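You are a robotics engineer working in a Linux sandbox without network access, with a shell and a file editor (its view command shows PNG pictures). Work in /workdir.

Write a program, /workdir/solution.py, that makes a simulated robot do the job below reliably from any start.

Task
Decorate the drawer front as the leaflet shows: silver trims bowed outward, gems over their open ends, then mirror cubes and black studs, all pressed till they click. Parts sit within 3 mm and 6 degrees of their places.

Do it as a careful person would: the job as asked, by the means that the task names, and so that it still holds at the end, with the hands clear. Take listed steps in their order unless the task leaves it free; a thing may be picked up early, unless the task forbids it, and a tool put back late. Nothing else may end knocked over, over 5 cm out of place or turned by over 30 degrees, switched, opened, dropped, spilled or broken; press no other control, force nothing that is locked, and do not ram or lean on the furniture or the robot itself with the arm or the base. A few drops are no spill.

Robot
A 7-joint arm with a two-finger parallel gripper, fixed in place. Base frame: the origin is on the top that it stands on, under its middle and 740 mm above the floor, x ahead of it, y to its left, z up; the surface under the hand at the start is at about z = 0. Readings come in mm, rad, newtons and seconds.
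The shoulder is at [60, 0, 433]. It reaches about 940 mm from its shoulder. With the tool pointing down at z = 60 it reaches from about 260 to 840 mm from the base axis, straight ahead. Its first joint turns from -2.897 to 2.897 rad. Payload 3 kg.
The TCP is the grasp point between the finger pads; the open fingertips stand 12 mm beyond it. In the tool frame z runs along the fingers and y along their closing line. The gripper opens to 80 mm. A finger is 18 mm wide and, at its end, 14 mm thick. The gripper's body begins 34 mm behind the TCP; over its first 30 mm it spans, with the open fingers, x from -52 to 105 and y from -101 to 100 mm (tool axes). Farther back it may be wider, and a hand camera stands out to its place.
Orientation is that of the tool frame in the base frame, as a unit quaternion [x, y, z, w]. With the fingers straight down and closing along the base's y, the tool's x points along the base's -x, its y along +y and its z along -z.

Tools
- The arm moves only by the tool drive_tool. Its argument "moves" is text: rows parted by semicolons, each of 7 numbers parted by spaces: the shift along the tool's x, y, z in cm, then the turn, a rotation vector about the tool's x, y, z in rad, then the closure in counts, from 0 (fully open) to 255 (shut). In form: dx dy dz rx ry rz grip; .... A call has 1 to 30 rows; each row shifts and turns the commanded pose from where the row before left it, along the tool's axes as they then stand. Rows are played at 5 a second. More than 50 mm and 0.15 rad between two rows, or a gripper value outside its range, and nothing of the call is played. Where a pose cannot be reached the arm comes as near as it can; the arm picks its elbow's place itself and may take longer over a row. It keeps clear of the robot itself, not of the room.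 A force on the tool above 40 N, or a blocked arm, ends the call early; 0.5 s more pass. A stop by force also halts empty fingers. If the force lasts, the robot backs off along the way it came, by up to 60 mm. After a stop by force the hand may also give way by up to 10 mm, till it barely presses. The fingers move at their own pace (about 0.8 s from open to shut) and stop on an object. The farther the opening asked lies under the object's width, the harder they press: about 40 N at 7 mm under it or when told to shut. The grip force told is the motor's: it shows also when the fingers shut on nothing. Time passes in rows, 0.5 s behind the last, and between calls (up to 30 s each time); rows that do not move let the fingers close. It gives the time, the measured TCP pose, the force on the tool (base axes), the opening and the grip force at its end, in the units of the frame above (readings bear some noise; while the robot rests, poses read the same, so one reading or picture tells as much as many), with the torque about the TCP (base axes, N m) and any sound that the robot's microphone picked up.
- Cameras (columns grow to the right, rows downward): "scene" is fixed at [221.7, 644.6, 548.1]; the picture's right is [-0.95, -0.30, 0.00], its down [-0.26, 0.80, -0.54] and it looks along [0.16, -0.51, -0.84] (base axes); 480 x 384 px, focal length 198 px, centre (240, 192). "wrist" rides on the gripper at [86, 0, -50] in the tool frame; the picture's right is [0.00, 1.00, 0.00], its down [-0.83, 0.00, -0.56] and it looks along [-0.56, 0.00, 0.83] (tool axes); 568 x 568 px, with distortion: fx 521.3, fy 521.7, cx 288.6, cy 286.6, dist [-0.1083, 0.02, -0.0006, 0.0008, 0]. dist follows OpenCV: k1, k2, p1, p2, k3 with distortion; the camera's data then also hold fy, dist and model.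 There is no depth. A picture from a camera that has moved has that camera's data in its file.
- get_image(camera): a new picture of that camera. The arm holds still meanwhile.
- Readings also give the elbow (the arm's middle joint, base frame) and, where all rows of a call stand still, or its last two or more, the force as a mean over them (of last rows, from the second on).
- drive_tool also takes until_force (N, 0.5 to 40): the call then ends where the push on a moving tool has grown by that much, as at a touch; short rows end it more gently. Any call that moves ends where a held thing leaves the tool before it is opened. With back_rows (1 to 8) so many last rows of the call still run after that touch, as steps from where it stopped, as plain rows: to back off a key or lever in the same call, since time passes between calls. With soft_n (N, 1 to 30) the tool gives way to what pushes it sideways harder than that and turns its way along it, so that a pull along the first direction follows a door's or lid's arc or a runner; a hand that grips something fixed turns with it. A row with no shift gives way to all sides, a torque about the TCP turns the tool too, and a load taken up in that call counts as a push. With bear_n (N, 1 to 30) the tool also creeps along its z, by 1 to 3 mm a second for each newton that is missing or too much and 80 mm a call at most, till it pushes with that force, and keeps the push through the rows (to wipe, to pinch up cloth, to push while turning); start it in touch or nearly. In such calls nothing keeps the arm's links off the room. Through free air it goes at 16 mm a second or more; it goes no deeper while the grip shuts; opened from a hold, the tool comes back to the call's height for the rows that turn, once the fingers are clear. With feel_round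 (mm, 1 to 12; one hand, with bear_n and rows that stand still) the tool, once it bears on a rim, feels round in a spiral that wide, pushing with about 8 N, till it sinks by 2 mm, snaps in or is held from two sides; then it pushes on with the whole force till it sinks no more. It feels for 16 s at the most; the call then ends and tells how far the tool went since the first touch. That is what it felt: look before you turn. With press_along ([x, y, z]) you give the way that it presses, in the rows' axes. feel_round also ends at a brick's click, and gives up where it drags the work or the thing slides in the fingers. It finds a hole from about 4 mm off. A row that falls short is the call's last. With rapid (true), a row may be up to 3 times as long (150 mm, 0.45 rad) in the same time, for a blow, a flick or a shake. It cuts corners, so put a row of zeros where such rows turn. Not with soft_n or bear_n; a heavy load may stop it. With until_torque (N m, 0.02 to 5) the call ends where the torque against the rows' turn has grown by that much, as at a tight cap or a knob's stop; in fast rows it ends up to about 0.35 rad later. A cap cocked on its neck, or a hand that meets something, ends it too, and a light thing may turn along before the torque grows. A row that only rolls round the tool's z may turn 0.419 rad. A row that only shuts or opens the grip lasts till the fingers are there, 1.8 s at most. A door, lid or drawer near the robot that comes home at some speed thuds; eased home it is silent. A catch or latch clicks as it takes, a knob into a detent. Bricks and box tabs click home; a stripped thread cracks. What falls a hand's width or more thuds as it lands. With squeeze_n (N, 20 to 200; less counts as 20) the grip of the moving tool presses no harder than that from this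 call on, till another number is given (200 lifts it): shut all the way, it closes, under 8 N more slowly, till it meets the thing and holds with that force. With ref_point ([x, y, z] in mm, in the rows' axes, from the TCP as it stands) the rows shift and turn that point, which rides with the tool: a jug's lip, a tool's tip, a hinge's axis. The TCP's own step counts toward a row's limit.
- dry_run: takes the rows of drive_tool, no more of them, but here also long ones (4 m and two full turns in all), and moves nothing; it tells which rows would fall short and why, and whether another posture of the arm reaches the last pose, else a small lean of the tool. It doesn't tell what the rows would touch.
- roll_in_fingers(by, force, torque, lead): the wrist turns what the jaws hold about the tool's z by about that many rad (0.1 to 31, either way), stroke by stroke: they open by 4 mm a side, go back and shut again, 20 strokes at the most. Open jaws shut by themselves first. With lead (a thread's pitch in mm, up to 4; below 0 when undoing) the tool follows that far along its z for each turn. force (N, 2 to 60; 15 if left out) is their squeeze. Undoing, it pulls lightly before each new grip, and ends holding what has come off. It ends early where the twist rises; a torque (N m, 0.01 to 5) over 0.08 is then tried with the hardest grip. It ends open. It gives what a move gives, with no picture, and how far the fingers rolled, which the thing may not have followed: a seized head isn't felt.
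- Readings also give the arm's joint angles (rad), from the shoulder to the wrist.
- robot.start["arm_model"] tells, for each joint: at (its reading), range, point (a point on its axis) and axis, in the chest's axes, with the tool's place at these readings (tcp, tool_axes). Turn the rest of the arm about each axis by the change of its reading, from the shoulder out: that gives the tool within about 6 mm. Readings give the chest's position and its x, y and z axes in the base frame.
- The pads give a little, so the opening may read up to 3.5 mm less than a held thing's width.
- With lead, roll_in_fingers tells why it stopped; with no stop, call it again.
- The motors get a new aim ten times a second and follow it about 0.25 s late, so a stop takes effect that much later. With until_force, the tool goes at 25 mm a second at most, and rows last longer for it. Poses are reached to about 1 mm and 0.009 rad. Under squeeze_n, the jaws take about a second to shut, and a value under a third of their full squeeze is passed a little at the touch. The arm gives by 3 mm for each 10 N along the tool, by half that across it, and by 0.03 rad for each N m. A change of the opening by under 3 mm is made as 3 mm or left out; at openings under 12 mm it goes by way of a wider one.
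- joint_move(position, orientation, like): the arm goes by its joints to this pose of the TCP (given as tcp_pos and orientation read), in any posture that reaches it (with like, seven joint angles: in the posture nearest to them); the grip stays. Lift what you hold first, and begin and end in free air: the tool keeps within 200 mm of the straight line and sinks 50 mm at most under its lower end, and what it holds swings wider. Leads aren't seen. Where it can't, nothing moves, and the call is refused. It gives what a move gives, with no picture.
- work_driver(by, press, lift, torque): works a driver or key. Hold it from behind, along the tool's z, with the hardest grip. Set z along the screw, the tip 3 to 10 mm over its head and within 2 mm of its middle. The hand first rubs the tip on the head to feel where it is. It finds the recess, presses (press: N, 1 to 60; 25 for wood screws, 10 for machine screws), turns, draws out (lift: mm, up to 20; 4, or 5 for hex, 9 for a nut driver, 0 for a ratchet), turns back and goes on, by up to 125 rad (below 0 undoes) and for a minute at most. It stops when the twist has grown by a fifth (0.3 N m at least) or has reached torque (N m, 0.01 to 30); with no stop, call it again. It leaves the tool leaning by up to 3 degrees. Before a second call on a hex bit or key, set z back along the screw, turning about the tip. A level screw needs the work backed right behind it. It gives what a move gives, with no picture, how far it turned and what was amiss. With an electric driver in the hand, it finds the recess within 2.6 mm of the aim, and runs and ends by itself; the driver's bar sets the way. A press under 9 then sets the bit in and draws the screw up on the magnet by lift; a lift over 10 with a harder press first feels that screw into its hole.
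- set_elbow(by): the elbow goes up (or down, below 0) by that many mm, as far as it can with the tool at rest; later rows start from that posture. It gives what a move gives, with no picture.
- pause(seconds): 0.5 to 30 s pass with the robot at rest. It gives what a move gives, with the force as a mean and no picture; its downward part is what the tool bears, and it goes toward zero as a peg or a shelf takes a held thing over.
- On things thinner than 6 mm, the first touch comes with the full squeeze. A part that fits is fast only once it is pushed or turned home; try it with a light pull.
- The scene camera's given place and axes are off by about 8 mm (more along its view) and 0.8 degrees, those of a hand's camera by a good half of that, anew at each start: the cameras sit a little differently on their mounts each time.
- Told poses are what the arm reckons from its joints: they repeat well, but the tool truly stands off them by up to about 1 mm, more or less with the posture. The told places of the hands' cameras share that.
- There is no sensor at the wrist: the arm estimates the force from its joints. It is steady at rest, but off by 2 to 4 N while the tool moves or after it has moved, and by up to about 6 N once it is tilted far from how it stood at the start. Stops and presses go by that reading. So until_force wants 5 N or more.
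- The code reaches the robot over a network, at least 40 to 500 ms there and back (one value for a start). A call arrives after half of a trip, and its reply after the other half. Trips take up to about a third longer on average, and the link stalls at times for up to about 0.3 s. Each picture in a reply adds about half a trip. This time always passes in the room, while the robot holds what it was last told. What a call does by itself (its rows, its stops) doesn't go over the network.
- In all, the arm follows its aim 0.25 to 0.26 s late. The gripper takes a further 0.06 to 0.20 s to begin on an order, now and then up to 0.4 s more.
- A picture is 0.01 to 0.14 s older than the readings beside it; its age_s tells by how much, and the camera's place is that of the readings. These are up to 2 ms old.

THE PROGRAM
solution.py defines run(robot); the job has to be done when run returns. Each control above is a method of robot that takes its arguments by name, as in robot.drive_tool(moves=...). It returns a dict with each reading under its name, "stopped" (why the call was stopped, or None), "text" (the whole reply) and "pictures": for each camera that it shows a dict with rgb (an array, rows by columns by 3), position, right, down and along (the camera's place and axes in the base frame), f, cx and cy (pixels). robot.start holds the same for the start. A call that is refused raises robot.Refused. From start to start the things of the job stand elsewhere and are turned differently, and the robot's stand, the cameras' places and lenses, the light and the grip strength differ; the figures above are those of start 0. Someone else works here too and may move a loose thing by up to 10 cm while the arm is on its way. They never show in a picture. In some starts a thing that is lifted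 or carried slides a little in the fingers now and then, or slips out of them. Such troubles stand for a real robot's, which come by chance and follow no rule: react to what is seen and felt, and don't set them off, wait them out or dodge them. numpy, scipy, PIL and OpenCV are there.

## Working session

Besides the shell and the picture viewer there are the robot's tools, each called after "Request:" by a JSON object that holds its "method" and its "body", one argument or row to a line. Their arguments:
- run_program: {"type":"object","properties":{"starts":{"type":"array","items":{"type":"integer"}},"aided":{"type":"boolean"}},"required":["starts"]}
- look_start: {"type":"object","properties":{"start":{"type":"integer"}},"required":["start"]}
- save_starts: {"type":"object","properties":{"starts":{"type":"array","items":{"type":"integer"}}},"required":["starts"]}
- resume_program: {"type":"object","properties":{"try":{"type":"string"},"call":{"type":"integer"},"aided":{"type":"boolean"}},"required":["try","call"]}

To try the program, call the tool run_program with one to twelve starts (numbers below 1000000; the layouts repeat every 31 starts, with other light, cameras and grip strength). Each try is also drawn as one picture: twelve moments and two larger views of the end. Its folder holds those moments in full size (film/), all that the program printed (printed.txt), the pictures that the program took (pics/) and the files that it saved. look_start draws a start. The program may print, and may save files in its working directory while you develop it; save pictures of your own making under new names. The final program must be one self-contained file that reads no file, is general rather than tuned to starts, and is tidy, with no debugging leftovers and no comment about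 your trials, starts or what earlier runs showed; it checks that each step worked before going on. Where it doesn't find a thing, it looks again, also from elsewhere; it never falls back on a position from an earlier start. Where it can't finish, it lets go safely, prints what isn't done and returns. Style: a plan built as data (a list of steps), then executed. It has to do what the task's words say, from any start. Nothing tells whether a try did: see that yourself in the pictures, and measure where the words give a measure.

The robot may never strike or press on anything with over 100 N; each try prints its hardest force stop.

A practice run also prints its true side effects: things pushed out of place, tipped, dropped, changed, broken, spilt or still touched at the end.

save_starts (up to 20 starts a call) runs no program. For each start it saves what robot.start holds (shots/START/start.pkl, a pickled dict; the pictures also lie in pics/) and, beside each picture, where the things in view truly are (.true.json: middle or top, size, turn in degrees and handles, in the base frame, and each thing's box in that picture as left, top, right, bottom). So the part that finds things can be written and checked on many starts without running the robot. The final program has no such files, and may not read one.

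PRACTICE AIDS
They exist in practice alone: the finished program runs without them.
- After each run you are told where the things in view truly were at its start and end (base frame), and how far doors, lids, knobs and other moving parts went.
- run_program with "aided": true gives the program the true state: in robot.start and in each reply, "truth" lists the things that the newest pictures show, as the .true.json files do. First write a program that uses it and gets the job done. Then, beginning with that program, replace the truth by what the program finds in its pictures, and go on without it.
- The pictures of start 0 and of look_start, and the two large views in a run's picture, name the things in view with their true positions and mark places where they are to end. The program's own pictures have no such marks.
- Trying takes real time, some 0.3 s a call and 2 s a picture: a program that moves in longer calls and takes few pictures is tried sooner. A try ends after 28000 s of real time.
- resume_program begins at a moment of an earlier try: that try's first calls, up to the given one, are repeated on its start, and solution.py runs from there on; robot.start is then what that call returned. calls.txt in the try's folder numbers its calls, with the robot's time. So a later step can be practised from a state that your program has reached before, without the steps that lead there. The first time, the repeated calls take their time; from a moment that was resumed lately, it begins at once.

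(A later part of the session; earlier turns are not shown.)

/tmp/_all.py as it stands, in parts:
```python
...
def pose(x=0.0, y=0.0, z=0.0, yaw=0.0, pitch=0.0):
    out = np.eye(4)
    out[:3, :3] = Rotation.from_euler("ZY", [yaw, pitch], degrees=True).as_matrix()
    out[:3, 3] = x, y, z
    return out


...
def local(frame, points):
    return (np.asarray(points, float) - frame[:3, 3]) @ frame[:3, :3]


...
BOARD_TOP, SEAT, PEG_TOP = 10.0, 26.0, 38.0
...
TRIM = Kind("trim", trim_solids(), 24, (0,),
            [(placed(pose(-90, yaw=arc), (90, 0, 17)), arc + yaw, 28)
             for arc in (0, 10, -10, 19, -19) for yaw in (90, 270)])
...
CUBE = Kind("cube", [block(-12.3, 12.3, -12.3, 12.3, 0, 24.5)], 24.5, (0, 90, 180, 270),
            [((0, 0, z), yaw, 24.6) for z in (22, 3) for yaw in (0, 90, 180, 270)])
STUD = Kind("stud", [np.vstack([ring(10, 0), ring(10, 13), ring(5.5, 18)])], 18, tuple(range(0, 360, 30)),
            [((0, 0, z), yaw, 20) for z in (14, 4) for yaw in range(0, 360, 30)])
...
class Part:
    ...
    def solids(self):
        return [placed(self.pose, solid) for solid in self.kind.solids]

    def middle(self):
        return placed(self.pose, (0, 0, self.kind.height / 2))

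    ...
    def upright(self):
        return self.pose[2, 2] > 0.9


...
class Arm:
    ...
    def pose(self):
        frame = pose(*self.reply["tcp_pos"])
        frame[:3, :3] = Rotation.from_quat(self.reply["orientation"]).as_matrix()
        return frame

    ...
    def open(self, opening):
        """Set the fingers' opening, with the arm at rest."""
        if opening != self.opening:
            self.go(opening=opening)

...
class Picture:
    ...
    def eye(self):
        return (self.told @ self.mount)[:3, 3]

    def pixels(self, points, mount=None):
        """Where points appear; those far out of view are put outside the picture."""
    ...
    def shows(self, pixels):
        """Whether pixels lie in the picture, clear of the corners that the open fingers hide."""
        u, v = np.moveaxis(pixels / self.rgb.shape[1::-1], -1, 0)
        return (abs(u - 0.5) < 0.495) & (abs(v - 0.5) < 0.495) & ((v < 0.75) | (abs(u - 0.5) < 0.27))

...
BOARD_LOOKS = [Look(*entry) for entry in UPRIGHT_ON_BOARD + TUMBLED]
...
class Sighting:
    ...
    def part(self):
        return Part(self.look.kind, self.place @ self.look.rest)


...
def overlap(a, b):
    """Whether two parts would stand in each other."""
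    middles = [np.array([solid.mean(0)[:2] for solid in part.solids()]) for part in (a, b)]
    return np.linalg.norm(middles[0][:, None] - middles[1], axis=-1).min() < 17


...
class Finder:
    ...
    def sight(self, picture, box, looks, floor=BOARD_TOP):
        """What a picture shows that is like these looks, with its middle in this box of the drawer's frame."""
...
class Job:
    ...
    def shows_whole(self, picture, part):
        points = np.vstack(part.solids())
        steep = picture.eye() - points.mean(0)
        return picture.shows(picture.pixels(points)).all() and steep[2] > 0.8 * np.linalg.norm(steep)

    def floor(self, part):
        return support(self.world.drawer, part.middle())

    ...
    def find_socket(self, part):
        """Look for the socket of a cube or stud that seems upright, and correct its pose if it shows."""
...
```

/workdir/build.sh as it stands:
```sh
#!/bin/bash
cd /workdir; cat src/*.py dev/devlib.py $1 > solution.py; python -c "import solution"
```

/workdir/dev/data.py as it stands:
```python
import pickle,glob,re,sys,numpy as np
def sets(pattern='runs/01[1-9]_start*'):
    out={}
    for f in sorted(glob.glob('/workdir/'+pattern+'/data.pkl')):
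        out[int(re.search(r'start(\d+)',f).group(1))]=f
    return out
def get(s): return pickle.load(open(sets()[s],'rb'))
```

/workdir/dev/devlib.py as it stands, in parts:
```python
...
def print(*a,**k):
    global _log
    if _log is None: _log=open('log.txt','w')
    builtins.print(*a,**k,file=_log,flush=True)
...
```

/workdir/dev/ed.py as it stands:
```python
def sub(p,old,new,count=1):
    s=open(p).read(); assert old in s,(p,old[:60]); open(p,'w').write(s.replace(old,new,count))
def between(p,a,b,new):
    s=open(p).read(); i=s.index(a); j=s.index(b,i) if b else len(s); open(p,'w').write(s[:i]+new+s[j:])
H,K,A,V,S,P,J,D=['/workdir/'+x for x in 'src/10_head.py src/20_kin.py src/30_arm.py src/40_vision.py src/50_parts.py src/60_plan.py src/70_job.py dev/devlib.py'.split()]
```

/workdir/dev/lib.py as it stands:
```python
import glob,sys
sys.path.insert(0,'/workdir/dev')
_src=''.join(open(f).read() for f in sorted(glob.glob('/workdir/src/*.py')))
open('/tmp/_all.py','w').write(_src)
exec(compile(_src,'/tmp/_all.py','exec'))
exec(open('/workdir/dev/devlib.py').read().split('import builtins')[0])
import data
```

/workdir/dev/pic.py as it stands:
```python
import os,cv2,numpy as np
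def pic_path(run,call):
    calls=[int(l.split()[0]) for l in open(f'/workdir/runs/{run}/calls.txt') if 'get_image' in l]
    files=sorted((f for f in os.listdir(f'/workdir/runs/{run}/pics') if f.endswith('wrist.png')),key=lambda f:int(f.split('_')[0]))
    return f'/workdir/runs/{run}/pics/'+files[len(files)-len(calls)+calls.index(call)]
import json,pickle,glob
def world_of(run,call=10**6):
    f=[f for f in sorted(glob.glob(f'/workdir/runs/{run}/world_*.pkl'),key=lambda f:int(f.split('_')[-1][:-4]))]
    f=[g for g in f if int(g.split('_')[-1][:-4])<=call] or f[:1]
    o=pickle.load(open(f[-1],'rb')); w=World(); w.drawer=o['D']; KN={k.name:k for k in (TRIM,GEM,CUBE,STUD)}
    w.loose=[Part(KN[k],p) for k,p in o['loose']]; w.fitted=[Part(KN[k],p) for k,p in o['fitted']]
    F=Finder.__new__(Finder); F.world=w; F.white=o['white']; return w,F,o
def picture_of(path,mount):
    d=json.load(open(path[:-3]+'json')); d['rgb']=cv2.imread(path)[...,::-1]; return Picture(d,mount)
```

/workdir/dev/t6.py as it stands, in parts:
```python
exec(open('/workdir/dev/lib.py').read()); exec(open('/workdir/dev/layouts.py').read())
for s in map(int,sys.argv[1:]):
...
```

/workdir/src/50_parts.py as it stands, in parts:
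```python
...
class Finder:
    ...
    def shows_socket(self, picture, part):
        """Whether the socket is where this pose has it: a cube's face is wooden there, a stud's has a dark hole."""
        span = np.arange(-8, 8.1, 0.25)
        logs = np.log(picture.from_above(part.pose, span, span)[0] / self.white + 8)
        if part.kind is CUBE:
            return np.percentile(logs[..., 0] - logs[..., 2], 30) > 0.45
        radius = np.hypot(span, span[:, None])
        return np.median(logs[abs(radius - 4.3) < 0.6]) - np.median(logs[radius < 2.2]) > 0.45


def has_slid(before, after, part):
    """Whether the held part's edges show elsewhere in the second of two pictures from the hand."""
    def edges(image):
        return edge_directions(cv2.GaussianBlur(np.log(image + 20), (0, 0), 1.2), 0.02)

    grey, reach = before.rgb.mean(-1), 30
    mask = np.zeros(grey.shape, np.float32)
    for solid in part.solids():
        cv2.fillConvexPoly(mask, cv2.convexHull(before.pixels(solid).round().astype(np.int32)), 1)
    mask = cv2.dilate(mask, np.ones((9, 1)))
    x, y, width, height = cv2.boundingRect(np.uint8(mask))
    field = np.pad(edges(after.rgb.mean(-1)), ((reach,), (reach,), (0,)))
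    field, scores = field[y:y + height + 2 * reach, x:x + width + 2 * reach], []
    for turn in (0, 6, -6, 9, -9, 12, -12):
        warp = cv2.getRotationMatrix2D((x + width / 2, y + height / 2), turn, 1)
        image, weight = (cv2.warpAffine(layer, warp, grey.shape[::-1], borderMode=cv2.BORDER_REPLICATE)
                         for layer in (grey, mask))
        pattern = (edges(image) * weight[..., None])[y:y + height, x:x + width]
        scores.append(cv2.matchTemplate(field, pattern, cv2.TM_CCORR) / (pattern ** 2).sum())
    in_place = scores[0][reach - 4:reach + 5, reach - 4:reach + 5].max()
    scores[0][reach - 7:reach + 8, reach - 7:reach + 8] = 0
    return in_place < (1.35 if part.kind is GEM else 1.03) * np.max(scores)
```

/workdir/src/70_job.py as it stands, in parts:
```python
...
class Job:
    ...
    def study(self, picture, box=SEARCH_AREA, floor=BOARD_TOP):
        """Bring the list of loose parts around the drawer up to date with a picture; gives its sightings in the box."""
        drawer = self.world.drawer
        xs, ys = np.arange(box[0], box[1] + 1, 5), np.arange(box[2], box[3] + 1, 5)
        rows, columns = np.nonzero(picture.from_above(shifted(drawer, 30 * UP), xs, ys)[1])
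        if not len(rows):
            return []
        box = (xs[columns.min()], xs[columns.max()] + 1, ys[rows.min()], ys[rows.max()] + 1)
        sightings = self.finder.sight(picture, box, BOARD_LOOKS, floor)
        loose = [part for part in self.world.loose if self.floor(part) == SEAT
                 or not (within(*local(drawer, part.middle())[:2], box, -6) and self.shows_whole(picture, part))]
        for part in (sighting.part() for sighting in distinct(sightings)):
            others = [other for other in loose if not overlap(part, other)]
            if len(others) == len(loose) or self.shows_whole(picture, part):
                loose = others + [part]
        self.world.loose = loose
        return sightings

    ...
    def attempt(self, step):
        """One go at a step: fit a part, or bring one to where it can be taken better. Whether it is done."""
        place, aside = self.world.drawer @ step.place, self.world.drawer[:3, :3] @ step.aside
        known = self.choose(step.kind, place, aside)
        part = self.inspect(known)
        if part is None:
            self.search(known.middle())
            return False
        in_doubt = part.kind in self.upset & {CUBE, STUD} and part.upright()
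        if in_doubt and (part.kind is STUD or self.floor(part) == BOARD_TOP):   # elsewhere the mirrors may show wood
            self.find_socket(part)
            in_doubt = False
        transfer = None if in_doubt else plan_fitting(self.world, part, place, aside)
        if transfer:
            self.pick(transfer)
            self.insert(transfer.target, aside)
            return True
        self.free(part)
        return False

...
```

View /workdir/runs/036_start51/film.png

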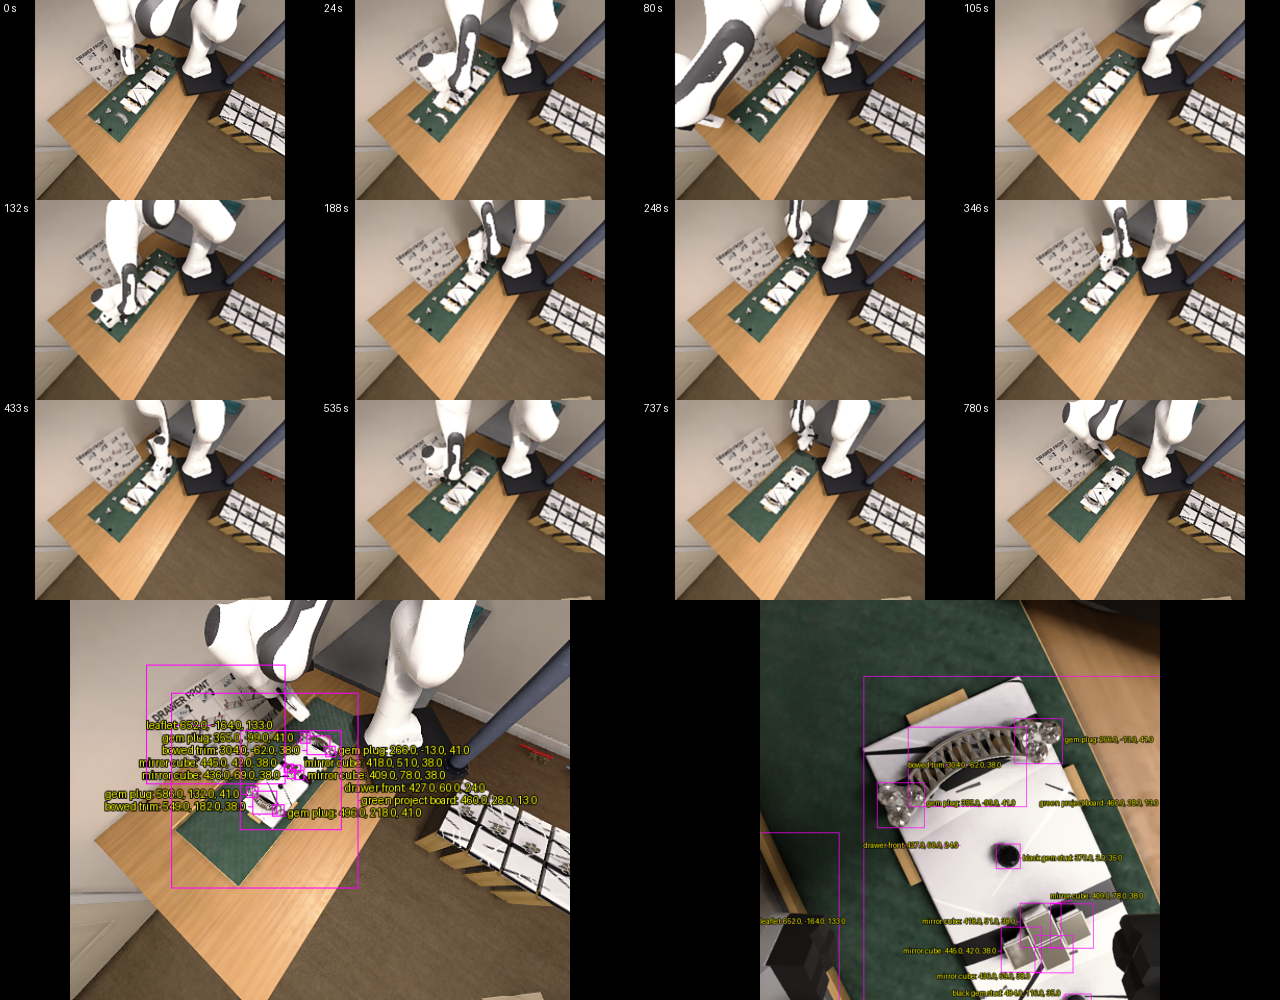

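```bash
cd /workdir && cat > /tmp/t.py <<'E'
exec(open('/workdir/dev/lib.py').read()); exec(open('/workdir/dev/pic.py').read())
run='036_start51'; w,F,o=world_of(run,60)
calls=[int(l.split()[0]) for l in open(f'/workdir/runs/{run}/calls.txt') if 'get_image' in l]
tr=Part(TRIM,w.drawer@pose(315,-24,10,4)); ims=[]
for c in calls[:4]+calls[10:]:
    if c>125: break
    p=picture_of(pic_path(run,c),o['mount'])
    sh=p.shows(p.pixels(np.vstack(tr.solids()))).mean()
    if sh==0: continue
    s=F.sight(p,(250,360,-80,50),BOARD_LOOKS)
    e=p.eye()-tr.middle()
    print(c,'shown %.2f'%sh,'steep %.2f'%(e[2]/np.linalg.norm(e)),[(BOARD_LOOKS.index(x.look),round(float(x.score),2),local(w.drawer,x.part().middle())[:2].round().tolist()) for x in s][:4])
    ims.append(cv2.resize(cv2.imread(pic_path(run,c)),(400,400)))
cv2.imwrite('/tmp/v1.png',np.hstack(ims[:5]))
E
python3 /tmp/t.py
```

```text
6 shown 0.52 steep 0.87 [(4, 0.39, [297.0, 10.0])]
8 shown 1.00 steep 0.98 [(0, 0.71, [306.0, -22.0]), (4, 0.41, [292.0, 15.0]), (4, 0.41, [296.0, 8.0]), (4, 0.39, [302.0, -3.0])]
22 shown 0.19 steep 0.78 []
27 shown 0.33 steep 0.79 [(4, 0.41, [296.0, 4.0])]
44 shown 0.11 steep 0.79 []
114 shown 0.88 steep 0.90 [(0, 0.48, [306.0, -25.0]), (0, 0.48, [304.0, -8.0]), (4, 0.41, [306.0, -41.0]), (4, 0.4, [309.0, -32.0])]
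116 shown 1.00 steep 1.00 [(0, 0.65, [307.0, -24.0]), (4, 0.39, [300.0, 9.0]), (4, 0.38, [296.0, 16.0])]
123 shown 0.66 steep 0.33 []
```

View /tmp/v1.png

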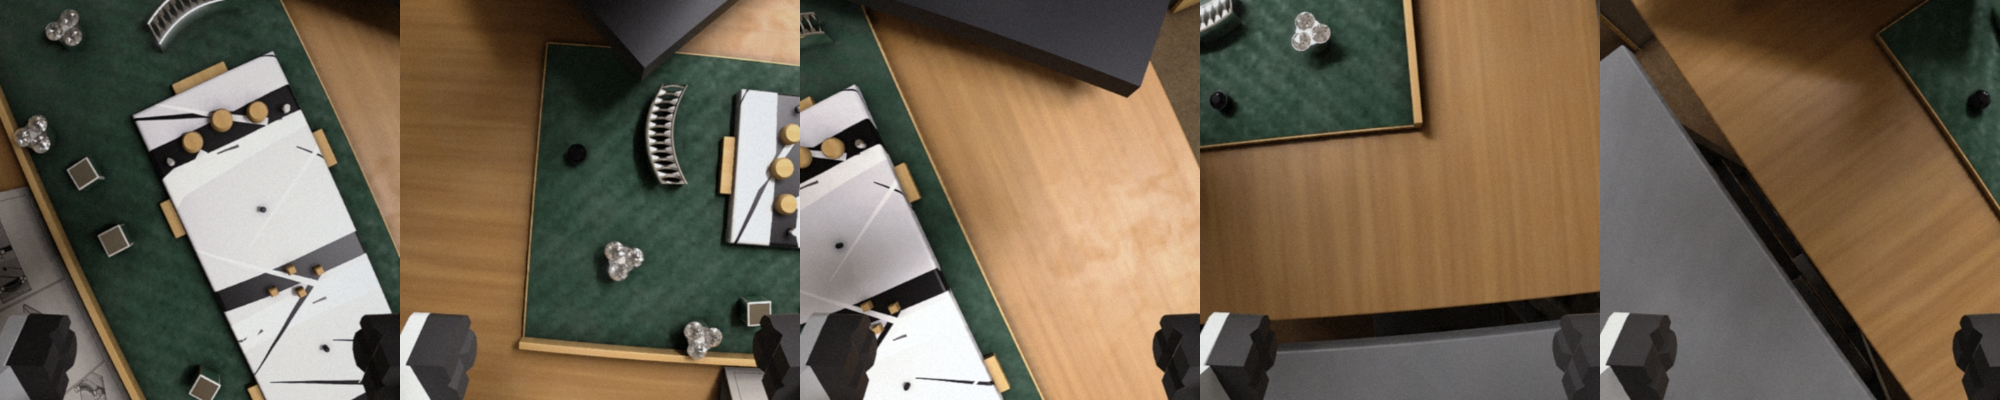

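```bash
cd /workdir && cat > /tmp/e.py <<'E'
exec(open('/workdir/dev/ed.py').read())
sub(J,'''            others = [other for other in loose if not overlap(part, other)]
            if len(others) == len(loose) or self.shows_whole(picture, part):
                loose = others + [part]
''','''            rivals = [other for other in loose if overlap(part, other)]
            piece_of_trim = part.kind is not TRIM and any(other.kind is TRIM for other in rivals)
            if not rivals or (self.shows_whole(picture, part) and not piece_of_trim):
                loose = [other for other in loose if other not in rivals] + [part]
''')
between(S,'        radius = np.hypot(span, span[:, None])','\n\ndef has_slid','''        radius = np.hypot(span, span[:, None])
        hole, rim, face = (np.median(logs[abs(radius - middle) < half]) for middle, half in ((0, 2.2), (4.1, 0.5), (6, 1)))
        return rim - hole - abs(face - rim) > 0.3
''')
sub(S,'''        hole, rim, face = (np.median(logs[abs(radius - middle) < half]) for middle, half in ((0, 2.2), (4.1, 0.5), (6, 1)))''',
'''        hole, rim, face = (np.median(logs[abs(radius - at) < half]) for at, half in ((0, 2.2), (4.1, 0.5), (6, 1)))''')
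between(J,'        in_doubt = part.kind in','        transfer = None if in_doubt','''        if self.floor(part) < BOARD_TOP:
            self.upset.add(part.kind)
        in_doubt = part.upright() and (part.kind is STUD or (part.kind is CUBE and CUBE in self.upset))
        if in_doubt and (part.kind is STUD or self.floor(part) == BOARD_TOP):   # elsewhere the mirrors may show wood
            self.find_socket(part)
            in_doubt = False
''')
E
python3 /tmp/e.py; grep -n '.\{121,\}' src/*.py; grep -v "^JM\|REFUSED\|^  look" runs/036_start44/log.txt | grep -A95 "STEP the right stud" | grep -v "^slid\|^  press\|^miss" | cut -c1-150 | sed -n '20,34p'
```

```text
pick stud [397.51 430.68  26.23] yaw 91 z [-0.01  0.44 -0.9 ] open 36
lifted #559 t 1004.7 [397.0, 431.0, 88.7] F [-0.5, -0.5, 0.8] T [0.06, 0.04, 0.11] w 18.6 30.0 []
set down [409.68  75.46  12.08] [0.1  0.18 0.98]
inspect #569 ('stud', [269.8, 149.7, 20.3], 'tilt 12') -> ('stud', [271.0, 149.7, 19.0], 'tilt 0') d [-0.26 -2.03  0.  ] dyaw -0.0 tilt 0
socket ('stud', [271.0, 149.7, 19.0], 'tilt 0')
pick stud [410.26  76.03  26.38] yaw 360 z [-0.17  0.   -0.98] open 36
lifted #577 t 1039.2 [410.0, 75.8, 88.3] F [-0.6, -2.5, -0.8] T [0.44, 0.0, -0.15] w 18.9 29.9 []
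STEP the left stud 1063.5
inspect #594 ('stud', [382.5, -35.0, 20.0], 'tilt 90') -> ('stud', [386.6, -35.0, 19.0], 'tilt 0') d [-0.27 -0.98  0.  ] dyaw -0.0 tilt 0
socket ('stud', [386.6, -35.0, 19.0], 'tilt 0')
pick stud [225.27 -39.02  26.38] yaw 180 z [-0.17  0.   -0.98] open 36
lifted #603 t 1084.0 [224.9, -39.3, 88.4] F [0.1, -1.9, -0.2] T [0.46, 0.06, -0.06] w 18.9 30.5 []
All parts are fitted.
END 1127.0 calls 625 fitted 12
CHECK 12 worst off 1.6 yaw 1 z 0 tilt 0 yaws 010010100000
```

```bash
cd /workdir && ./build.sh
```

```text
(no output)
```

Request:
{"method": "run_program", "body": {
  "starts": [31,33,34,36,37,38,40,41,42,43,47,48],
  "aided": true
}}

```text
start 31: the program ran to its end; ended at 1518 s after 925 calls; force stops 0; side effects: none; picture: runs/037_start31/film.png
truly, at the start (base frame, mm): bowed trim middle [234.0, 545.0, 22.0], turned -94.0 degrees; bowed trim middle [236.0, -55.0, 22.0], turned -86.0 degrees; gem plug middle [390.0, 444.0, 25.0], turned -95.0 degrees; gem plug middle [430.0, 607.0, 25.0], turned -61.0 degrees; gem plug middle [449.0, -26.0, 25.0], turned 123.0 degrees; gem plug middle [410.0, -94.0, 25.0], turned 3.0 degrees; mirror cube middle [420.0, 510.0, 22.0], turned -121.0 degrees; mirror cube middle [401.0, 335.0, 22.0], turned 90.0 degrees; mirror cube middle [402.0, 92.0, 22.0], turned 95.0 degrees; mirror cube middle [401.0, 30.0, 22.0], turned 85.0 degrees; black gem stud middle [255.0, 654.0, 19.0], turned 57.0 degrees; leaflet middle [577.0, 245.0, 133.0], turned -90.0 degrees; green project board middle [305.0, 245.0, 13.0], turned -90.0 degrees; drawer front middle [260.0, 245.0, 24.0], turned -90.0 degrees
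truly, at the end (base frame, mm): bowed trim middle [261.0, 418.0, 38.0], turned 90.0 degrees; bowed trim middle [261.0, 73.0, 38.0], turned -90.0 degrees; gem plug middle [398.0, 154.0, 25.0], turned 54.0 degrees; gem plug middle [430.0, 607.0, 25.0], turned -61.0 degrees; gem plug middle [322.0, 83.0, 41.0], turned -89.0 degrees; gem plug middle [117.0, 67.0, 14.0], turned 177.0 degrees; mirror cube middle [420.0, 510.0, 22.0], turned -121.0 degrees; mirror cube middle [401.0, 335.0, 22.0], turned 91.0 degrees; mirror cube middle [402.0, 92.0, 22.0], turned 95.0 degrees; mirror cube middle [401.0, 30.0, 22.0], turned 85.0 degrees; black gem stud middle [255.0, 654.0, 19.0], turned 57.0 degrees; black gem stud middle [238.0, -105.0, 19.0], turned 169.0 degrees; drawer front middle [261.0, 246.0, 24.0], turned -90.0 degrees; green project board middle [305.0, 245.0, 13.0], turned -90.0 degrees; leaflet middle [577.0, 245.0, 133.0], turned -90.0 degrees

start 33: the program ran to its end; ended at 838 s after 480 calls; force stops 0; side effects: none; picture: runs/037_start33/film.png
truly, at the start (base frame, mm): bowed trim middle [234.0, 645.0, 22.0], turned -94.0 degrees; bowed trim middle [236.0, 45.0, 22.0], turned -86.0 degrees; gem plug middle [398.0, 466.0, 25.0], turned -112.0 degrees; gem plug middle [297.0, 734.0, 25.0], turned -143.0 degrees; gem plug middle [352.0, 76.0, 25.0], turned 126.0 degrees; gem plug middle [431.0, 36.0, 25.0], turned -83.0 degrees; mirror cube middle [408.0, 553.0, 22.0], turned 23.0 degrees; mirror cube middle [399.0, 408.0, 22.0], turned 82.0 degrees; mirror cube middle [410.0, 230.0, 22.0], turned -88.0 degrees; mirror cube middle [398.0, 166.0, 22.0], turned -88.0 degrees; black gem stud middle [212.0, 790.0, 9.0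], turned 134.0 degrees; drawer front middle [260.0, 345.0, 24.0], turned -90.0 degrees; green project board middle [305.0, 345.0, 13.0], turned -90.0 degrees; leaflet middle [581.0, 336.0, 133.0], turned -91.0 degrees
truly, at the end (base frame, mm): bowed trim middle [259.0, 519.0, 38.0], turned 91.0 degrees; bowed trim middle [260.0, 173.0, 38.0], turned -90.0 degrees; gem plug middle [325.0, 507.0, 41.0], turned 31.0 degrees; gem plug middle [192.0, 509.0, 41.0], turned -90.0 degrees; gem plug middle [326.0, 186.0, 41.0], turned 150.0 degrees; gem plug middle [198.0, 186.0, 41.0], turned 150.0 degrees; mirror cube middle [235.0, 346.0, 38.0], turned 0.0 degrees; mirror cube middle [260.0, 334.0, 38.0], turned 90.0 degrees; mirror cube middle [260.0, 359.0, 38.0], turned -180.0 degrees; mirror cube middle [285.0, 346.0, 38.0], turned -90.0 degrees; black gem stud middle [260.0, 266.0, 35.0], turned -106.0 degrees; black gem stud middle [260.0, 426.0, 35.0], turned -73.0 degrees; drawer front middle [260.0, 346.0, 24.0], turned -90.0 degrees; green project board middle [305.0, 346.0, 13.0], turned -90.0 degrees; leaflet middle [581.0, 336.0, 133.0], turned -91.0 degrees

start 34: the program ran to its end; ended at 662 s after 421 calls; force stops 0; side effects: none; picture: runs/037_start34/film.png
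truly, at the start (base frame, mm): bowed trim middle [586.0, 255.0, 22.0], turned -139.0 degrees; bowed trim middle [163.0, -170.0, 22.0], turned -131.0 degrees; gem plug middle [564.0, -57.0, 25.0], turned 41.0 degrees; gem plug middle [787.0, 164.0, 25.0], turned -144.0 degrees; gem plug middle [266.0, -324.0, 25.0], turned -132.0 degrees; gem plug middle [75.0, -267.0, 25.0], turned 56.0 degrees; mirror cube middle [653.0, 69.0, 22.0], turned -164.0 degrees; mirror cube middle [580.0, 0.0, 22.0], turned -138.0 degrees; mirror cube middle [397.0, -161.0, 22.0], turned -105.0 degrees; mirror cube middle [366.0, -207.0, 22.0], turned 89.0 degrees; black gem stud middle [95.0, -223.0, 19.0], turned -135.0 degrees; leaflet middle [616.0, -199.0, 133.0], turned -135.0 degrees; green project board middle [424.0, -7.0, 13.0], turned -135.0 degrees; drawer front middle [392.0, 25.0, 24.0], turned -135.0 degrees
truly, at the end (base frame, mm): bowed trim middle [515.0, 146.0, 38.0], turned 44.0 degrees; bowed trim middle [270.0, -97.0, 38.0], turned -136.0 degrees; gem plug middle [551.0, 96.0, 41.0], turned -135.0 degrees; gem plug middle [460.0, 187.0, 41.0], turned -135.0 degrees; gem plug middle [320.0, -135.0, 41.0], turned -135.0 degrees; gem plug middle [234.0, -45.0, 41.0], turned 105.0 degrees; mirror cube middle [374.0, 42.0, 38.0], turned -135.0 degrees; mirror cube middle [401.0, 33.0, 38.0], turned -45.0 degrees; mirror cube middle [383.0, 15.0, 38.0], turned -45.0 degrees; mirror cube middle [410.0, 6.0, 38.0], turned 45.0 degrees; black gem stud middle [449.0, 80.0, 35.0], turned 162.0 degrees; black gem stud middle [336.0, -33.0, 35.0], turned -76.0 degrees; drawer front middle [392.0, 24.0, 24.0], turned -135.0 degrees; green project board middle [425.0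, -7.0, 13.0], turned -135.0 degrees; leaflet middle [616.0, -199.0, 133.0], turned -135.0 degrees

start 36: the program ran to its end; ended at 684 s after 408 calls; force stops 0; side effects: none; picture: runs/037_start36/film.png
truly, at the start (base frame, mm): bowed trim middle [234.0, 645.0, 22.0], turned -94.0 degrees; bowed trim middle [235.0, 42.0, 22.0], turned 4.0 degrees; gem plug middle [422.0, -17.0, 25.0], turned -66.0 degrees; gem plug middle [268.0, -119.0, 18.0], turned -150.0 degrees; mirror cube middle [430.0, 534.0, 22.0], turned -165.0 degrees; mirror cube middle [422.0, 437.0, 22.0], turned 154.0 degrees; mirror cube middle [410.0, 230.0, 22.0], turned -88.0 degrees; mirror cube middle [410.0, 135.0, 22.0], turned -26.0 degrees; drawer front middle [260.0, 345.0, 24.0], turned -90.0 degrees; green project board middle [305.0, 345.0, 13.0], turned -90.0 degrees; leaflet middle [580.0, 335.0, 133.0], turned -90.0 degrees
truly, at the end (base frame, mm): bowed trim middle [259.0, 172.0, 38.0], turned -90.0 degrees; bowed trim middle [260.0, 518.0, 38.0], turned 89.0 degrees; gem plug middle [193.0, 182.0, 41.0], turned -89.0 degrees; gem plug middle [321.0, 182.0, 41.0], turned -89.0 degrees; mirror cube middle [285.0, 345.0, 38.0], turned -180.0 degrees; mirror cube middle [260.0, 358.0, 38.0], turned 90.0 degrees; mirror cube middle [260.0, 333.0, 38.0], turned -90.0 degrees; mirror cube middle [234.0, 345.0, 38.0], turned 0.0 degrees; black gem stud middle [260.0, 265.0, 35.0], turned -60.0 degrees; drawer front middle [260.0, 345.0, 24.0], turned -90.0 degrees; green project board middle [305.0, 345.0, 13.0], turned -90.0 degrees; leaflet middle [580.0, 335.0, 133.0], turned -90.0 degrees

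start 37: the program ran to its end; ended at 631 s after 404 calls; force stops 0; side effects: none; picture: runs/037_start37/film.png
truly, at the start (base frame, mm): bowed trim middle [216.0, 624.0, 22.0], turned -113.0 degrees; bowed trim middle [236.0, 45.0, 22.0], turned -86.0 degrees; gem plug middle [397.0, 638.0, 25.0], turned -23.0 degrees; gem plug middle [278.0, 746.0, 25.0], turned -97.0 degrees; gem plug middle [415.0, 40.0, 25.0], turned -78.0 degrees; gem plug middle [361.0, -30.0, 25.0], turned -43.0 degrees; mirror cube middle [410.0, 535.0, 22.0], turned -98.0 degrees; mirror cube middle [391.0, 414.0, 22.0], turned -51.0 degrees; mirror cube middle [392.0, 230.0, 22.0], turned -11.0 degrees; mirror cube middle [405.0, 127.0, 22.0], turned 126.0 degrees; black gem stud middle [211.0, 793.0, 9.0], turned -54.0 degrees; green project board middle [305.0, 345.0, 13.0], turned -90.0 degrees; leaflet middle [577.0, 345.0, 133.0], turned -90.0 degrees; drawer front middle [260.0, 345.0, 24.0], turned -90.0 degrees
truly, at the end (base frame, mm): bowed trim middle [259.0, 517.0, 38.0], turned 91.0 degrees; bowed trim middle [259.0, 171.0, 38.0], turned -90.0 degrees; gem plug middle [325.0, 505.0, 41.0], turned 30.0 degrees; gem plug middle [197.0, 505.0, 41.0], turned 30.0 degrees; gem plug middle [321.0, 181.0, 41.0], turned -90.0 degrees; gem plug middle [192.0, 181.0, 41.0], turned -90.0 degrees; mirror cube middle [285.0, 344.0, 38.0], turned -90.0 degrees; mirror cube middle [260.0, 332.0, 38.0], turned 0.0 degrees; mirror cube middle [260.0, 357.0, 38.0], turned 0.0 degrees; mirror cube middle [234.0, 344.0, 38.0], turned 90.0 degrees; black gem stud middle [260.0, 424.0, 35.0], turned -27.0 degrees; black gem stud middle [260.0, 264.0, 35.0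], turned 82.0 degrees; drawer front middle [260.0, 344.0, 24.0], turned -90.0 degrees; green project board middle [305.0, 345.0, 13.0], turned -90.0 degrees; leaflet middle [577.0, 345.0, 133.0], turned -90.0 degrees

start 38: the program ran to its end; ended at 1013 s after 588 calls; force stops 1, the hardest at 40 N; side effects: none; picture: runs/037_start38/film.png
truly, at the start (base frame, mm): bowed trim middle [234.0, 595.0, 22.0], turned -94.0 degrees; bowed trim middle [236.0, -5.0, 22.0], turned -86.0 degrees; gem plug middle [394.0, 296.0, 25.0], turned -140.0 degrees; gem plug middle [335.0, 715.0, 25.0], turned -2.0 degrees; gem plug middle [398.0, -10.0, 25.0], turned -146.0 degrees; gem plug middle [371.0, -112.0, 25.0], turned -111.0 degrees; mirror cube middle [416.0, 529.0, 22.0], turned 152.0 degrees; mirror cube middle [414.0, 357.0, 22.0], turned 43.0 degrees; mirror cube middle [429.0, 162.0, 22.0], turned 140.0 degrees; mirror cube middle [410.0, 105.0, 22.0], turned -83.0 degrees; black gem stud middle [251.0, 664.0, 19.0], turned 38.0 degrees; leaflet middle [577.0, 295.0, 133.0], turned -90.0 degrees; green project board middle [305.0, 295.0, 13.0], turned -90.0 degrees; drawer front middle [260.0, 295.0, 24.0], turned -90.0 degrees
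truly, at the end (base frame, mm): bowed trim middle [259.0, 468.0, 38.0], turned 90.0 degrees; bowed trim middle [260.0, 122.0, 38.0], turned -90.0 degrees; gem plug middle [193.0, 132.0, 41.0], turned -90.0 degrees; gem plug middle [197.0, 456.0, 41.0], turned 30.0 degrees; gem plug middle [321.0, 132.0, 41.0], turned -90.0 degrees; gem plug middle [326.0, 461.0, 41.0], turned 150.0 degrees; mirror cube middle [285.0, 295.0, 38.0], turned -180.0 degrees; mirror cube middle [235.0, 295.0, 38.0], turned 0.0 degrees; mirror cube middle [260.0, 282.0, 38.0], turned -91.0 degrees; mirror cube middle [260.0, 308.0, 38.0], turned 0.0 degrees; black gem stud middle [260.0, 375.0, 35.0], turned 33.0 degrees; black gem stud middle [260.0, 215.0, 35.0], turned -11.0 degrees; drawer front middle [260.0, 295.0, 24.0], turned -90.0 degrees; green project board middle [305.0, 295.0, 13.0], turned -90.0 degrees; leaflet middle [577.0, 295.0, 133.0], turned -90.0 degrees

start 40: the program ran to its end; ended at 1015 s after 534 calls; force stops 0; side effects: none; picture: runs/037_start40/film.png
truly, at the start (base frame, mm): bowed trim middle [245.0, 660.0, 22.0], turned -14.0 degrees; bowed trim middle [236.0, 45.0, 22.0], turned -86.0 degrees; gem plug middle [406.0, 626.0, 25.0], turned 105.0 degrees; gem plug middle [406.0, 750.0, 25.0], turned 50.0 degrees; gem plug middle [307.0, -34.0, 25.0], turned 8.0 degrees; gem plug middle [273.0, -124.0, 13.0], turned 11.0 degrees; mirror cube middle [410.0, 535.0, 22.0], turned -98.0 degrees; mirror cube middle [413.0, 386.0, 22.0], turned 86.0 degrees; mirror cube middle [410.0, 230.0, 22.0], turned -88.0 degrees; mirror cube middle [417.0, 137.0, 22.0], turned 93.0 degrees; black gem stud middle [248.0, 774.0, 19.0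], turned -119.0 degrees; drawer front middle [260.0, 345.0, 24.0], turned -90.0 degrees
truly, at the end (base frame, mm): bowed trim middle [259.0, 517.0, 38.0], turned 90.0 degrees; bowed trim middle [259.0, 172.0, 38.0], turned -90.0 degrees; gem plug middle [196.0, 185.0, 41.0], turned 150.0 degrees; gem plug middle [325.0, 511.0, 41.0], turned 150.0 degrees; gem plug middle [325.0, 179.0, 41.0], turned 30.0 degrees; gem plug middle [196.0, 511.0, 41.0], turned 151.0 degrees; mirror cube middle [285.0, 345.0, 38.0], turned -90.0 degrees; mirror cube middle [259.0, 332.0, 38.0], turned 90.0 degrees; mirror cube middle [259.0, 358.0, 38.0], turned 1.0 degrees; mirror cube middle [234.0, 345.0, 38.0], turned 91.0 degrees; black gem stud middle [259.0, 265.0, 35.0], turned -60.0 degrees; drawer front middle [259.0, 345.0, 24.0], turned -90.0 degrees; green project board middle [305.0, 345.0, 13.0], turned -90.0 degrees; leaflet middle [577.0, 345.0, 133.0], turned -90.0 degrees

start 41: the program ran to its end; ended at 1189 s after 751 calls; force stops 0; side effects: none; picture: runs/037_start41/film.png
truly, at the start (base frame, mm): bowed trim middle [234.0, 645.0, 22.0], turned -94.0 degrees; bowed trim middle [236.0, 45.0, 22.0], turned -86.0 degrees; gem plug middle [365.0, 662.0, 25.0], turned 32.0 degrees; gem plug middle [399.0, 93.0, 25.0], turned -152.0 degrees; gem plug middle [432.0, -15.0, 25.0], turned -61.0 degrees; mirror cube middle [410.0, 535.0, 22.0], turned -98.0 degrees; mirror cube middle [404.0, 388.0, 22.0], turned -26.0 degrees; mirror cube middle [410.0, 230.0, 22.0], turned -88.0 degrees; mirror cube middle [410.0, 155.0, 22.0], turned -83.0 degrees; black gem stud middle [225.0, -40.0, 19.0], turned -90.0 degrees; leaflet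 middle [577.0, 345.0, 133.0], turned -90.0 degrees; green project board middle [305.0, 345.0, 13.0], turned -90.0 degrees; drawer front middle [260.0, 345.0, 24.0], turned -90.0 degrees
truly, at the end (base frame, mm): bowed trim middle [259.0, 518.0, 38.0], turned 92.0 degrees; bowed trim middle [259.0, 172.0, 38.0], turned -89.0 degrees; gem plug middle [196.0, 184.0, 41.0], turned 150.0 degrees; gem plug middle [326.0, 510.0, 41.0], turned 150.0 degrees; gem plug middle [325.0, 184.0, 41.0], turned 149.0 degrees; gem plug middle [193.0, 508.0, 41.0], turned -90.0 degrees; mirror cube middle [234.0, 345.0, 38.0], turned -90.0 degrees; mirror cube middle [259.0, 332.0, 38.0], turned 90.0 degrees; mirror cube middle [260.0, 357.0, 38.0], turned -90.0 degrees; mirror cube middle [285.0, 345.0, 38.0], turned -90.0 degrees; black gem stud middle [260.0, 425.0, 35.0], turned 115.0 degrees; black gem stud middle [259.0, 265.0, 35.0], turned -60.0 degrees; drawer front middle [260.0, 345.0, 24.0], turned -90.0 degrees; green project board middle [305.0, 345.0, 13.0], turned -90.0 degrees; leaflet middle [577.0, 345.0, 133.0], turned -90.0 degrees

start 42: the program ran to its end; ended at 811 s after 501 calls; force stops 0; side effects: none; picture: runs/037_start42/film.png
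truly, at the start (base frame, mm): bowed trim middle [234.0, 645.0, 22.0], turned -94.0 degrees; bowed trim middle [236.0, 45.0, 22.0], turned -86.0 degrees; gem plug middle [398.0, 630.0, 25.0], turned -160.0 degrees; gem plug middle [299.0, 737.0, 25.0], turned -79.0 degrees; gem plug middle [421.0, 96.0, 25.0], turned -121.0 degrees; gem plug middle [370.0, -63.0, 25.0], turned 118.0 degrees; mirror cube middle [398.0, 570.0, 22.0], turned -159.0 degrees; mirror cube middle [393.0, 388.0, 22.0], turned -160.0 degrees; mirror cube middle [389.0, 260.0, 22.0], turned 44.0 degrees; mirror cube middle [400.0, 170.0, 22.0], turned 36.0 degrees; black gem stud middle [260.0, -6.0, 19.0], turned -47.0 degrees; drawer front middle [260.0, 345.0, 24.0], turned -90.0 degrees; green project board middle [305.0, 345.0, 13.0], turned -90.0 degrees; leaflet middle [577.0, 345.0, 133.0], turned -90.0 degrees
truly, at the end (base frame, mm): bowed trim middle [261.0, 518.0, 38.0], turned 89.0 degrees; bowed trim middle [260.0, 173.0, 38.0], turned -90.0 degrees; gem plug middle [322.0, 508.0, 41.0], turned -90.0 degrees; gem plug middle [198.0, 506.0, 41.0], turned 30.0 degrees; gem plug middle [326.0, 180.0, 41.0], turned 30.0 degrees; gem plug middle [197.0, 180.0, 41.0], turned 30.0 degrees; mirror cube middle [235.0, 346.0, 38.0], turned 180.0 degrees; mirror cube middle [260.0, 333.0, 38.0], turned 90.0 degrees; mirror cube middle [260.0, 358.0, 38.0], turned 0.0 degrees; mirror cube middle [286.0, 346.0, 38.0], turned 0.0 degrees; black gem stud middle [260.0, 266.0, 35.0], turned -44.0 degrees; drawer front middle [260.0, 346.0, 24.0], turned -90.0 degrees; green project board middle [305.0, 345.0, 13.0], turned -90.0 degrees; leaflet middle [577.0, 345.0, 133.0], turned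 -90.0 degrees

start 43: the program ran to its end; ended at 779 s after 427 calls; force stops 0; side effects: none; picture: runs/037_start43/film.png
truly, at the start (base frame, mm): bowed trim middle [256.0, 609.0, 22.0], turned -126.0 degrees; bowed trim middle [236.0, -5.0, 22.0], turned -86.0 degrees; gem plug middle [445.0, 646.0, 25.0], turned -101.0 degrees; gem plug middle [373.0, 693.0, 25.0], turned -143.0 degrees; gem plug middle [432.0, 17.0, 25.0], turned -160.0 degrees; gem plug middle [284.0, -177.0, 13.0], turned -23.0 degrees; mirror cube middle [410.0, 554.0, 22.0], turned 94.0 degrees; mirror cube middle [416.0, 370.0, 22.0], turned -108.0 degrees; mirror cube middle [409.0, 203.0, 22.0], turned 151.0 degrees; mirror cube middle [415.0, 73.0, 22.0], turned 103.0 degrees; black gem stud middle [260.0, 706.0, 19.0], turned 148.0 degrees; leaflet middle [577.0, 295.0, 133.0], turned -90.0 degrees; green project board middle [305.0, 295.0, 13.0], turned -90.0 degrees; drawer front middle [260.0, 295.0, 24.0], turned -90.0 degrees
truly, at the end (base frame, mm): bowed trim middle [259.0, 467.0, 38.0], turned 91.0 degrees; bowed trim middle [260.0, 121.0, 38.0], turned -89.0 degrees; gem plug middle [192.0, 131.0, 41.0], turned -90.0 degrees; gem plug middle [321.0, 457.0, 41.0], turned -91.0 degrees; gem plug middle [325.0, 129.0, 41.0], turned 30.0 degrees; gem plug middle [193.0, 457.0, 41.0], turned -91.0 degrees; mirror cube middle [234.0, 294.0, 38.0], turned 90.0 degrees; mirror cube middle [260.0, 307.0, 38.0], turned 180.0 degrees; mirror cube middle [260.0, 282.0, 38.0], turned 90.0 degrees; mirror cube middle [285.0, 294.0, 38.0], turned 90.0 degrees; black gem stud middle [260.0, 214.0, 35.0], turned 147.0 degrees; drawer front middle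 [260.0, 294.0, 24.0], turned -90.0 degrees; green project board middle [305.0, 295.0, 13.0], turned -90.0 degrees; leaflet middle [577.0, 295.0, 133.0], turned -90.0 degrees

start 47: the program ran to its end; ended at 870 s after 450 calls; force stops 0; side effects: none; picture: runs/037_start47/film.png
truly, at the start (base frame, mm): bowed trim middle [232.0, 557.0, 22.0], turned -53.0 degrees; bowed trim middle [236.0, -55.0, 22.0], turned -86.0 degrees; gem plug middle [439.0, 279.0, 25.0], turned -119.0 degrees; gem plug middle [381.0, 634.0, 25.0], turned 128.0 degrees; gem plug middle [317.0, -215.0, 13.0], turned -19.0 degrees; gem plug middle [427.0, -172.0, 25.0], turned -42.0 degrees; mirror cube middle [410.0, 435.0, 22.0], turned -98.0 degrees; mirror cube middle [410.0, 360.0, 22.0], turned -93.0 degrees; mirror cube middle [402.0, 155.0, 22.0], turned -59.0 degrees; mirror cube middle [406.0, 21.0, 22.0], turned 144.0 degrees; black gem stud middle [207.0, -108.0, 19.0], turned -163.0 degrees; leaflet middle [577.0, 245.0, 133.0], turned -90.0 degrees; green project board middle [305.0, 245.0, 13.0], turned -90.0 degrees; drawer front middle [260.0, 245.0, 24.0], turned -90.0 degrees
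truly, at the end (base frame, mm): bowed trim middle [259.0, 418.0, 38.0], turned 91.0 degrees; bowed trim middle [259.0, 72.0, 38.0], turned -89.0 degrees; gem plug middle [325.0, 80.0, 41.0], turned 29.0 degrees; gem plug middle [326.0, 411.0, 41.0], turned 150.0 degrees; gem plug middle [193.0, 409.0, 41.0], turned -90.0 degrees; gem plug middle [197.0, 85.0, 41.0], turned 150.0 degrees; mirror cube middle [285.0, 245.0, 38.0], turned -90.0 degrees; mirror cube middle [260.0, 258.0, 38.0], turned 180.0 degrees; mirror cube middle [260.0, 233.0, 38.0], turned 0.0 degrees; mirror cube middle [235.0, 245.0, 38.0], turned -180.0 degrees; black gem stud middle [260.0, 165.0, 35.0], turned -102.0 degrees; drawer front middle [260.0, 245.0, 24.0], turned -90.0 degrees; green project board middle [305.0, 245.0, 13.0], turned -90.0 degrees; leaflet middle [577.0, 245.0, 133.0], turned -90.0 degrees

start 48: the program ran to its end; ended at 704 s after 415 calls; force stops 0; side effects: none; picture: runs/037_start48/film.png
truly, at the start (base frame, mm): bowed trim middle [678.0, 343.0, 22.0], turned 63.0 degrees; bowed trim middle [269.0, -64.0, 22.0], turned -131.0 degrees; gem plug middle [777.0, 234.0, 25.0], turned -179.0 degrees; gem plug middle [846.0, 321.0, 25.0], turned 143.0 degrees; gem plug middle [394.0, -137.0, 25.0], turned -152.0 degrees; gem plug middle [332.0, -247.0, 25.0], turned 167.0 degrees; mirror cube middle [739.0, 159.0, 22.0], turned -143.0 degrees; mirror cube middle [705.0, 97.0, 22.0], turned 81.0 degrees; mirror cube middle [523.0, -57.0, 22.0], turned -133.0 degrees; mirror cube middle [470.0, -110.0, 22.0], turned -128.0 degrees; black gem stud middle [226.0, -139.0, 19.0], turned -93.0 degrees; drawer front middle [499.0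, 131.0, 24.0], turned -135.0 degrees; green project board middle [530.0, 99.0, 13.0], turned -135.0 degrees; leaflet middle [722.0, -93.0, 133.0], turned -135.0 degrees
truly, at the end (base frame, mm): bowed trim middle [620.0, 253.0, 38.0], turned 46.0 degrees; bowed trim middle [376.0, 8.0, 38.0], turned -135.0 degrees; gem plug middle [657.0, 202.0, 41.0], turned -135.0 degrees; gem plug middle [336.0, 63.0, 41.0], turned -135.0 degrees; gem plug middle [566.0, 293.0, 41.0], turned -135.0 degrees; gem plug middle [432.0, -30.0, 41.0], turned 105.0 degrees; mirror cube middle [481.0, 148.0, 38.0], turned -135.0 degrees; mirror cube middle [508.0, 139.0, 38.0], turned 135.0 degrees; mirror cube middle [490.0, 121.0, 38.0], turned -135.0 degrees; mirror cube middle [517.0, 112.0, 38.0], turned -135.0 degrees; black gem stud middle [442.0, 74.0, 35.0], turned -85.0 degrees; drawer front middle [499.0, 130.0, 24.0], turned -135.0 degrees; green project board middle [531.0, 99.0, 13.0], turned -135.0 degrees; leaflet middle [722.0, -93.0, 133.0], turned -135.0 degrees
```

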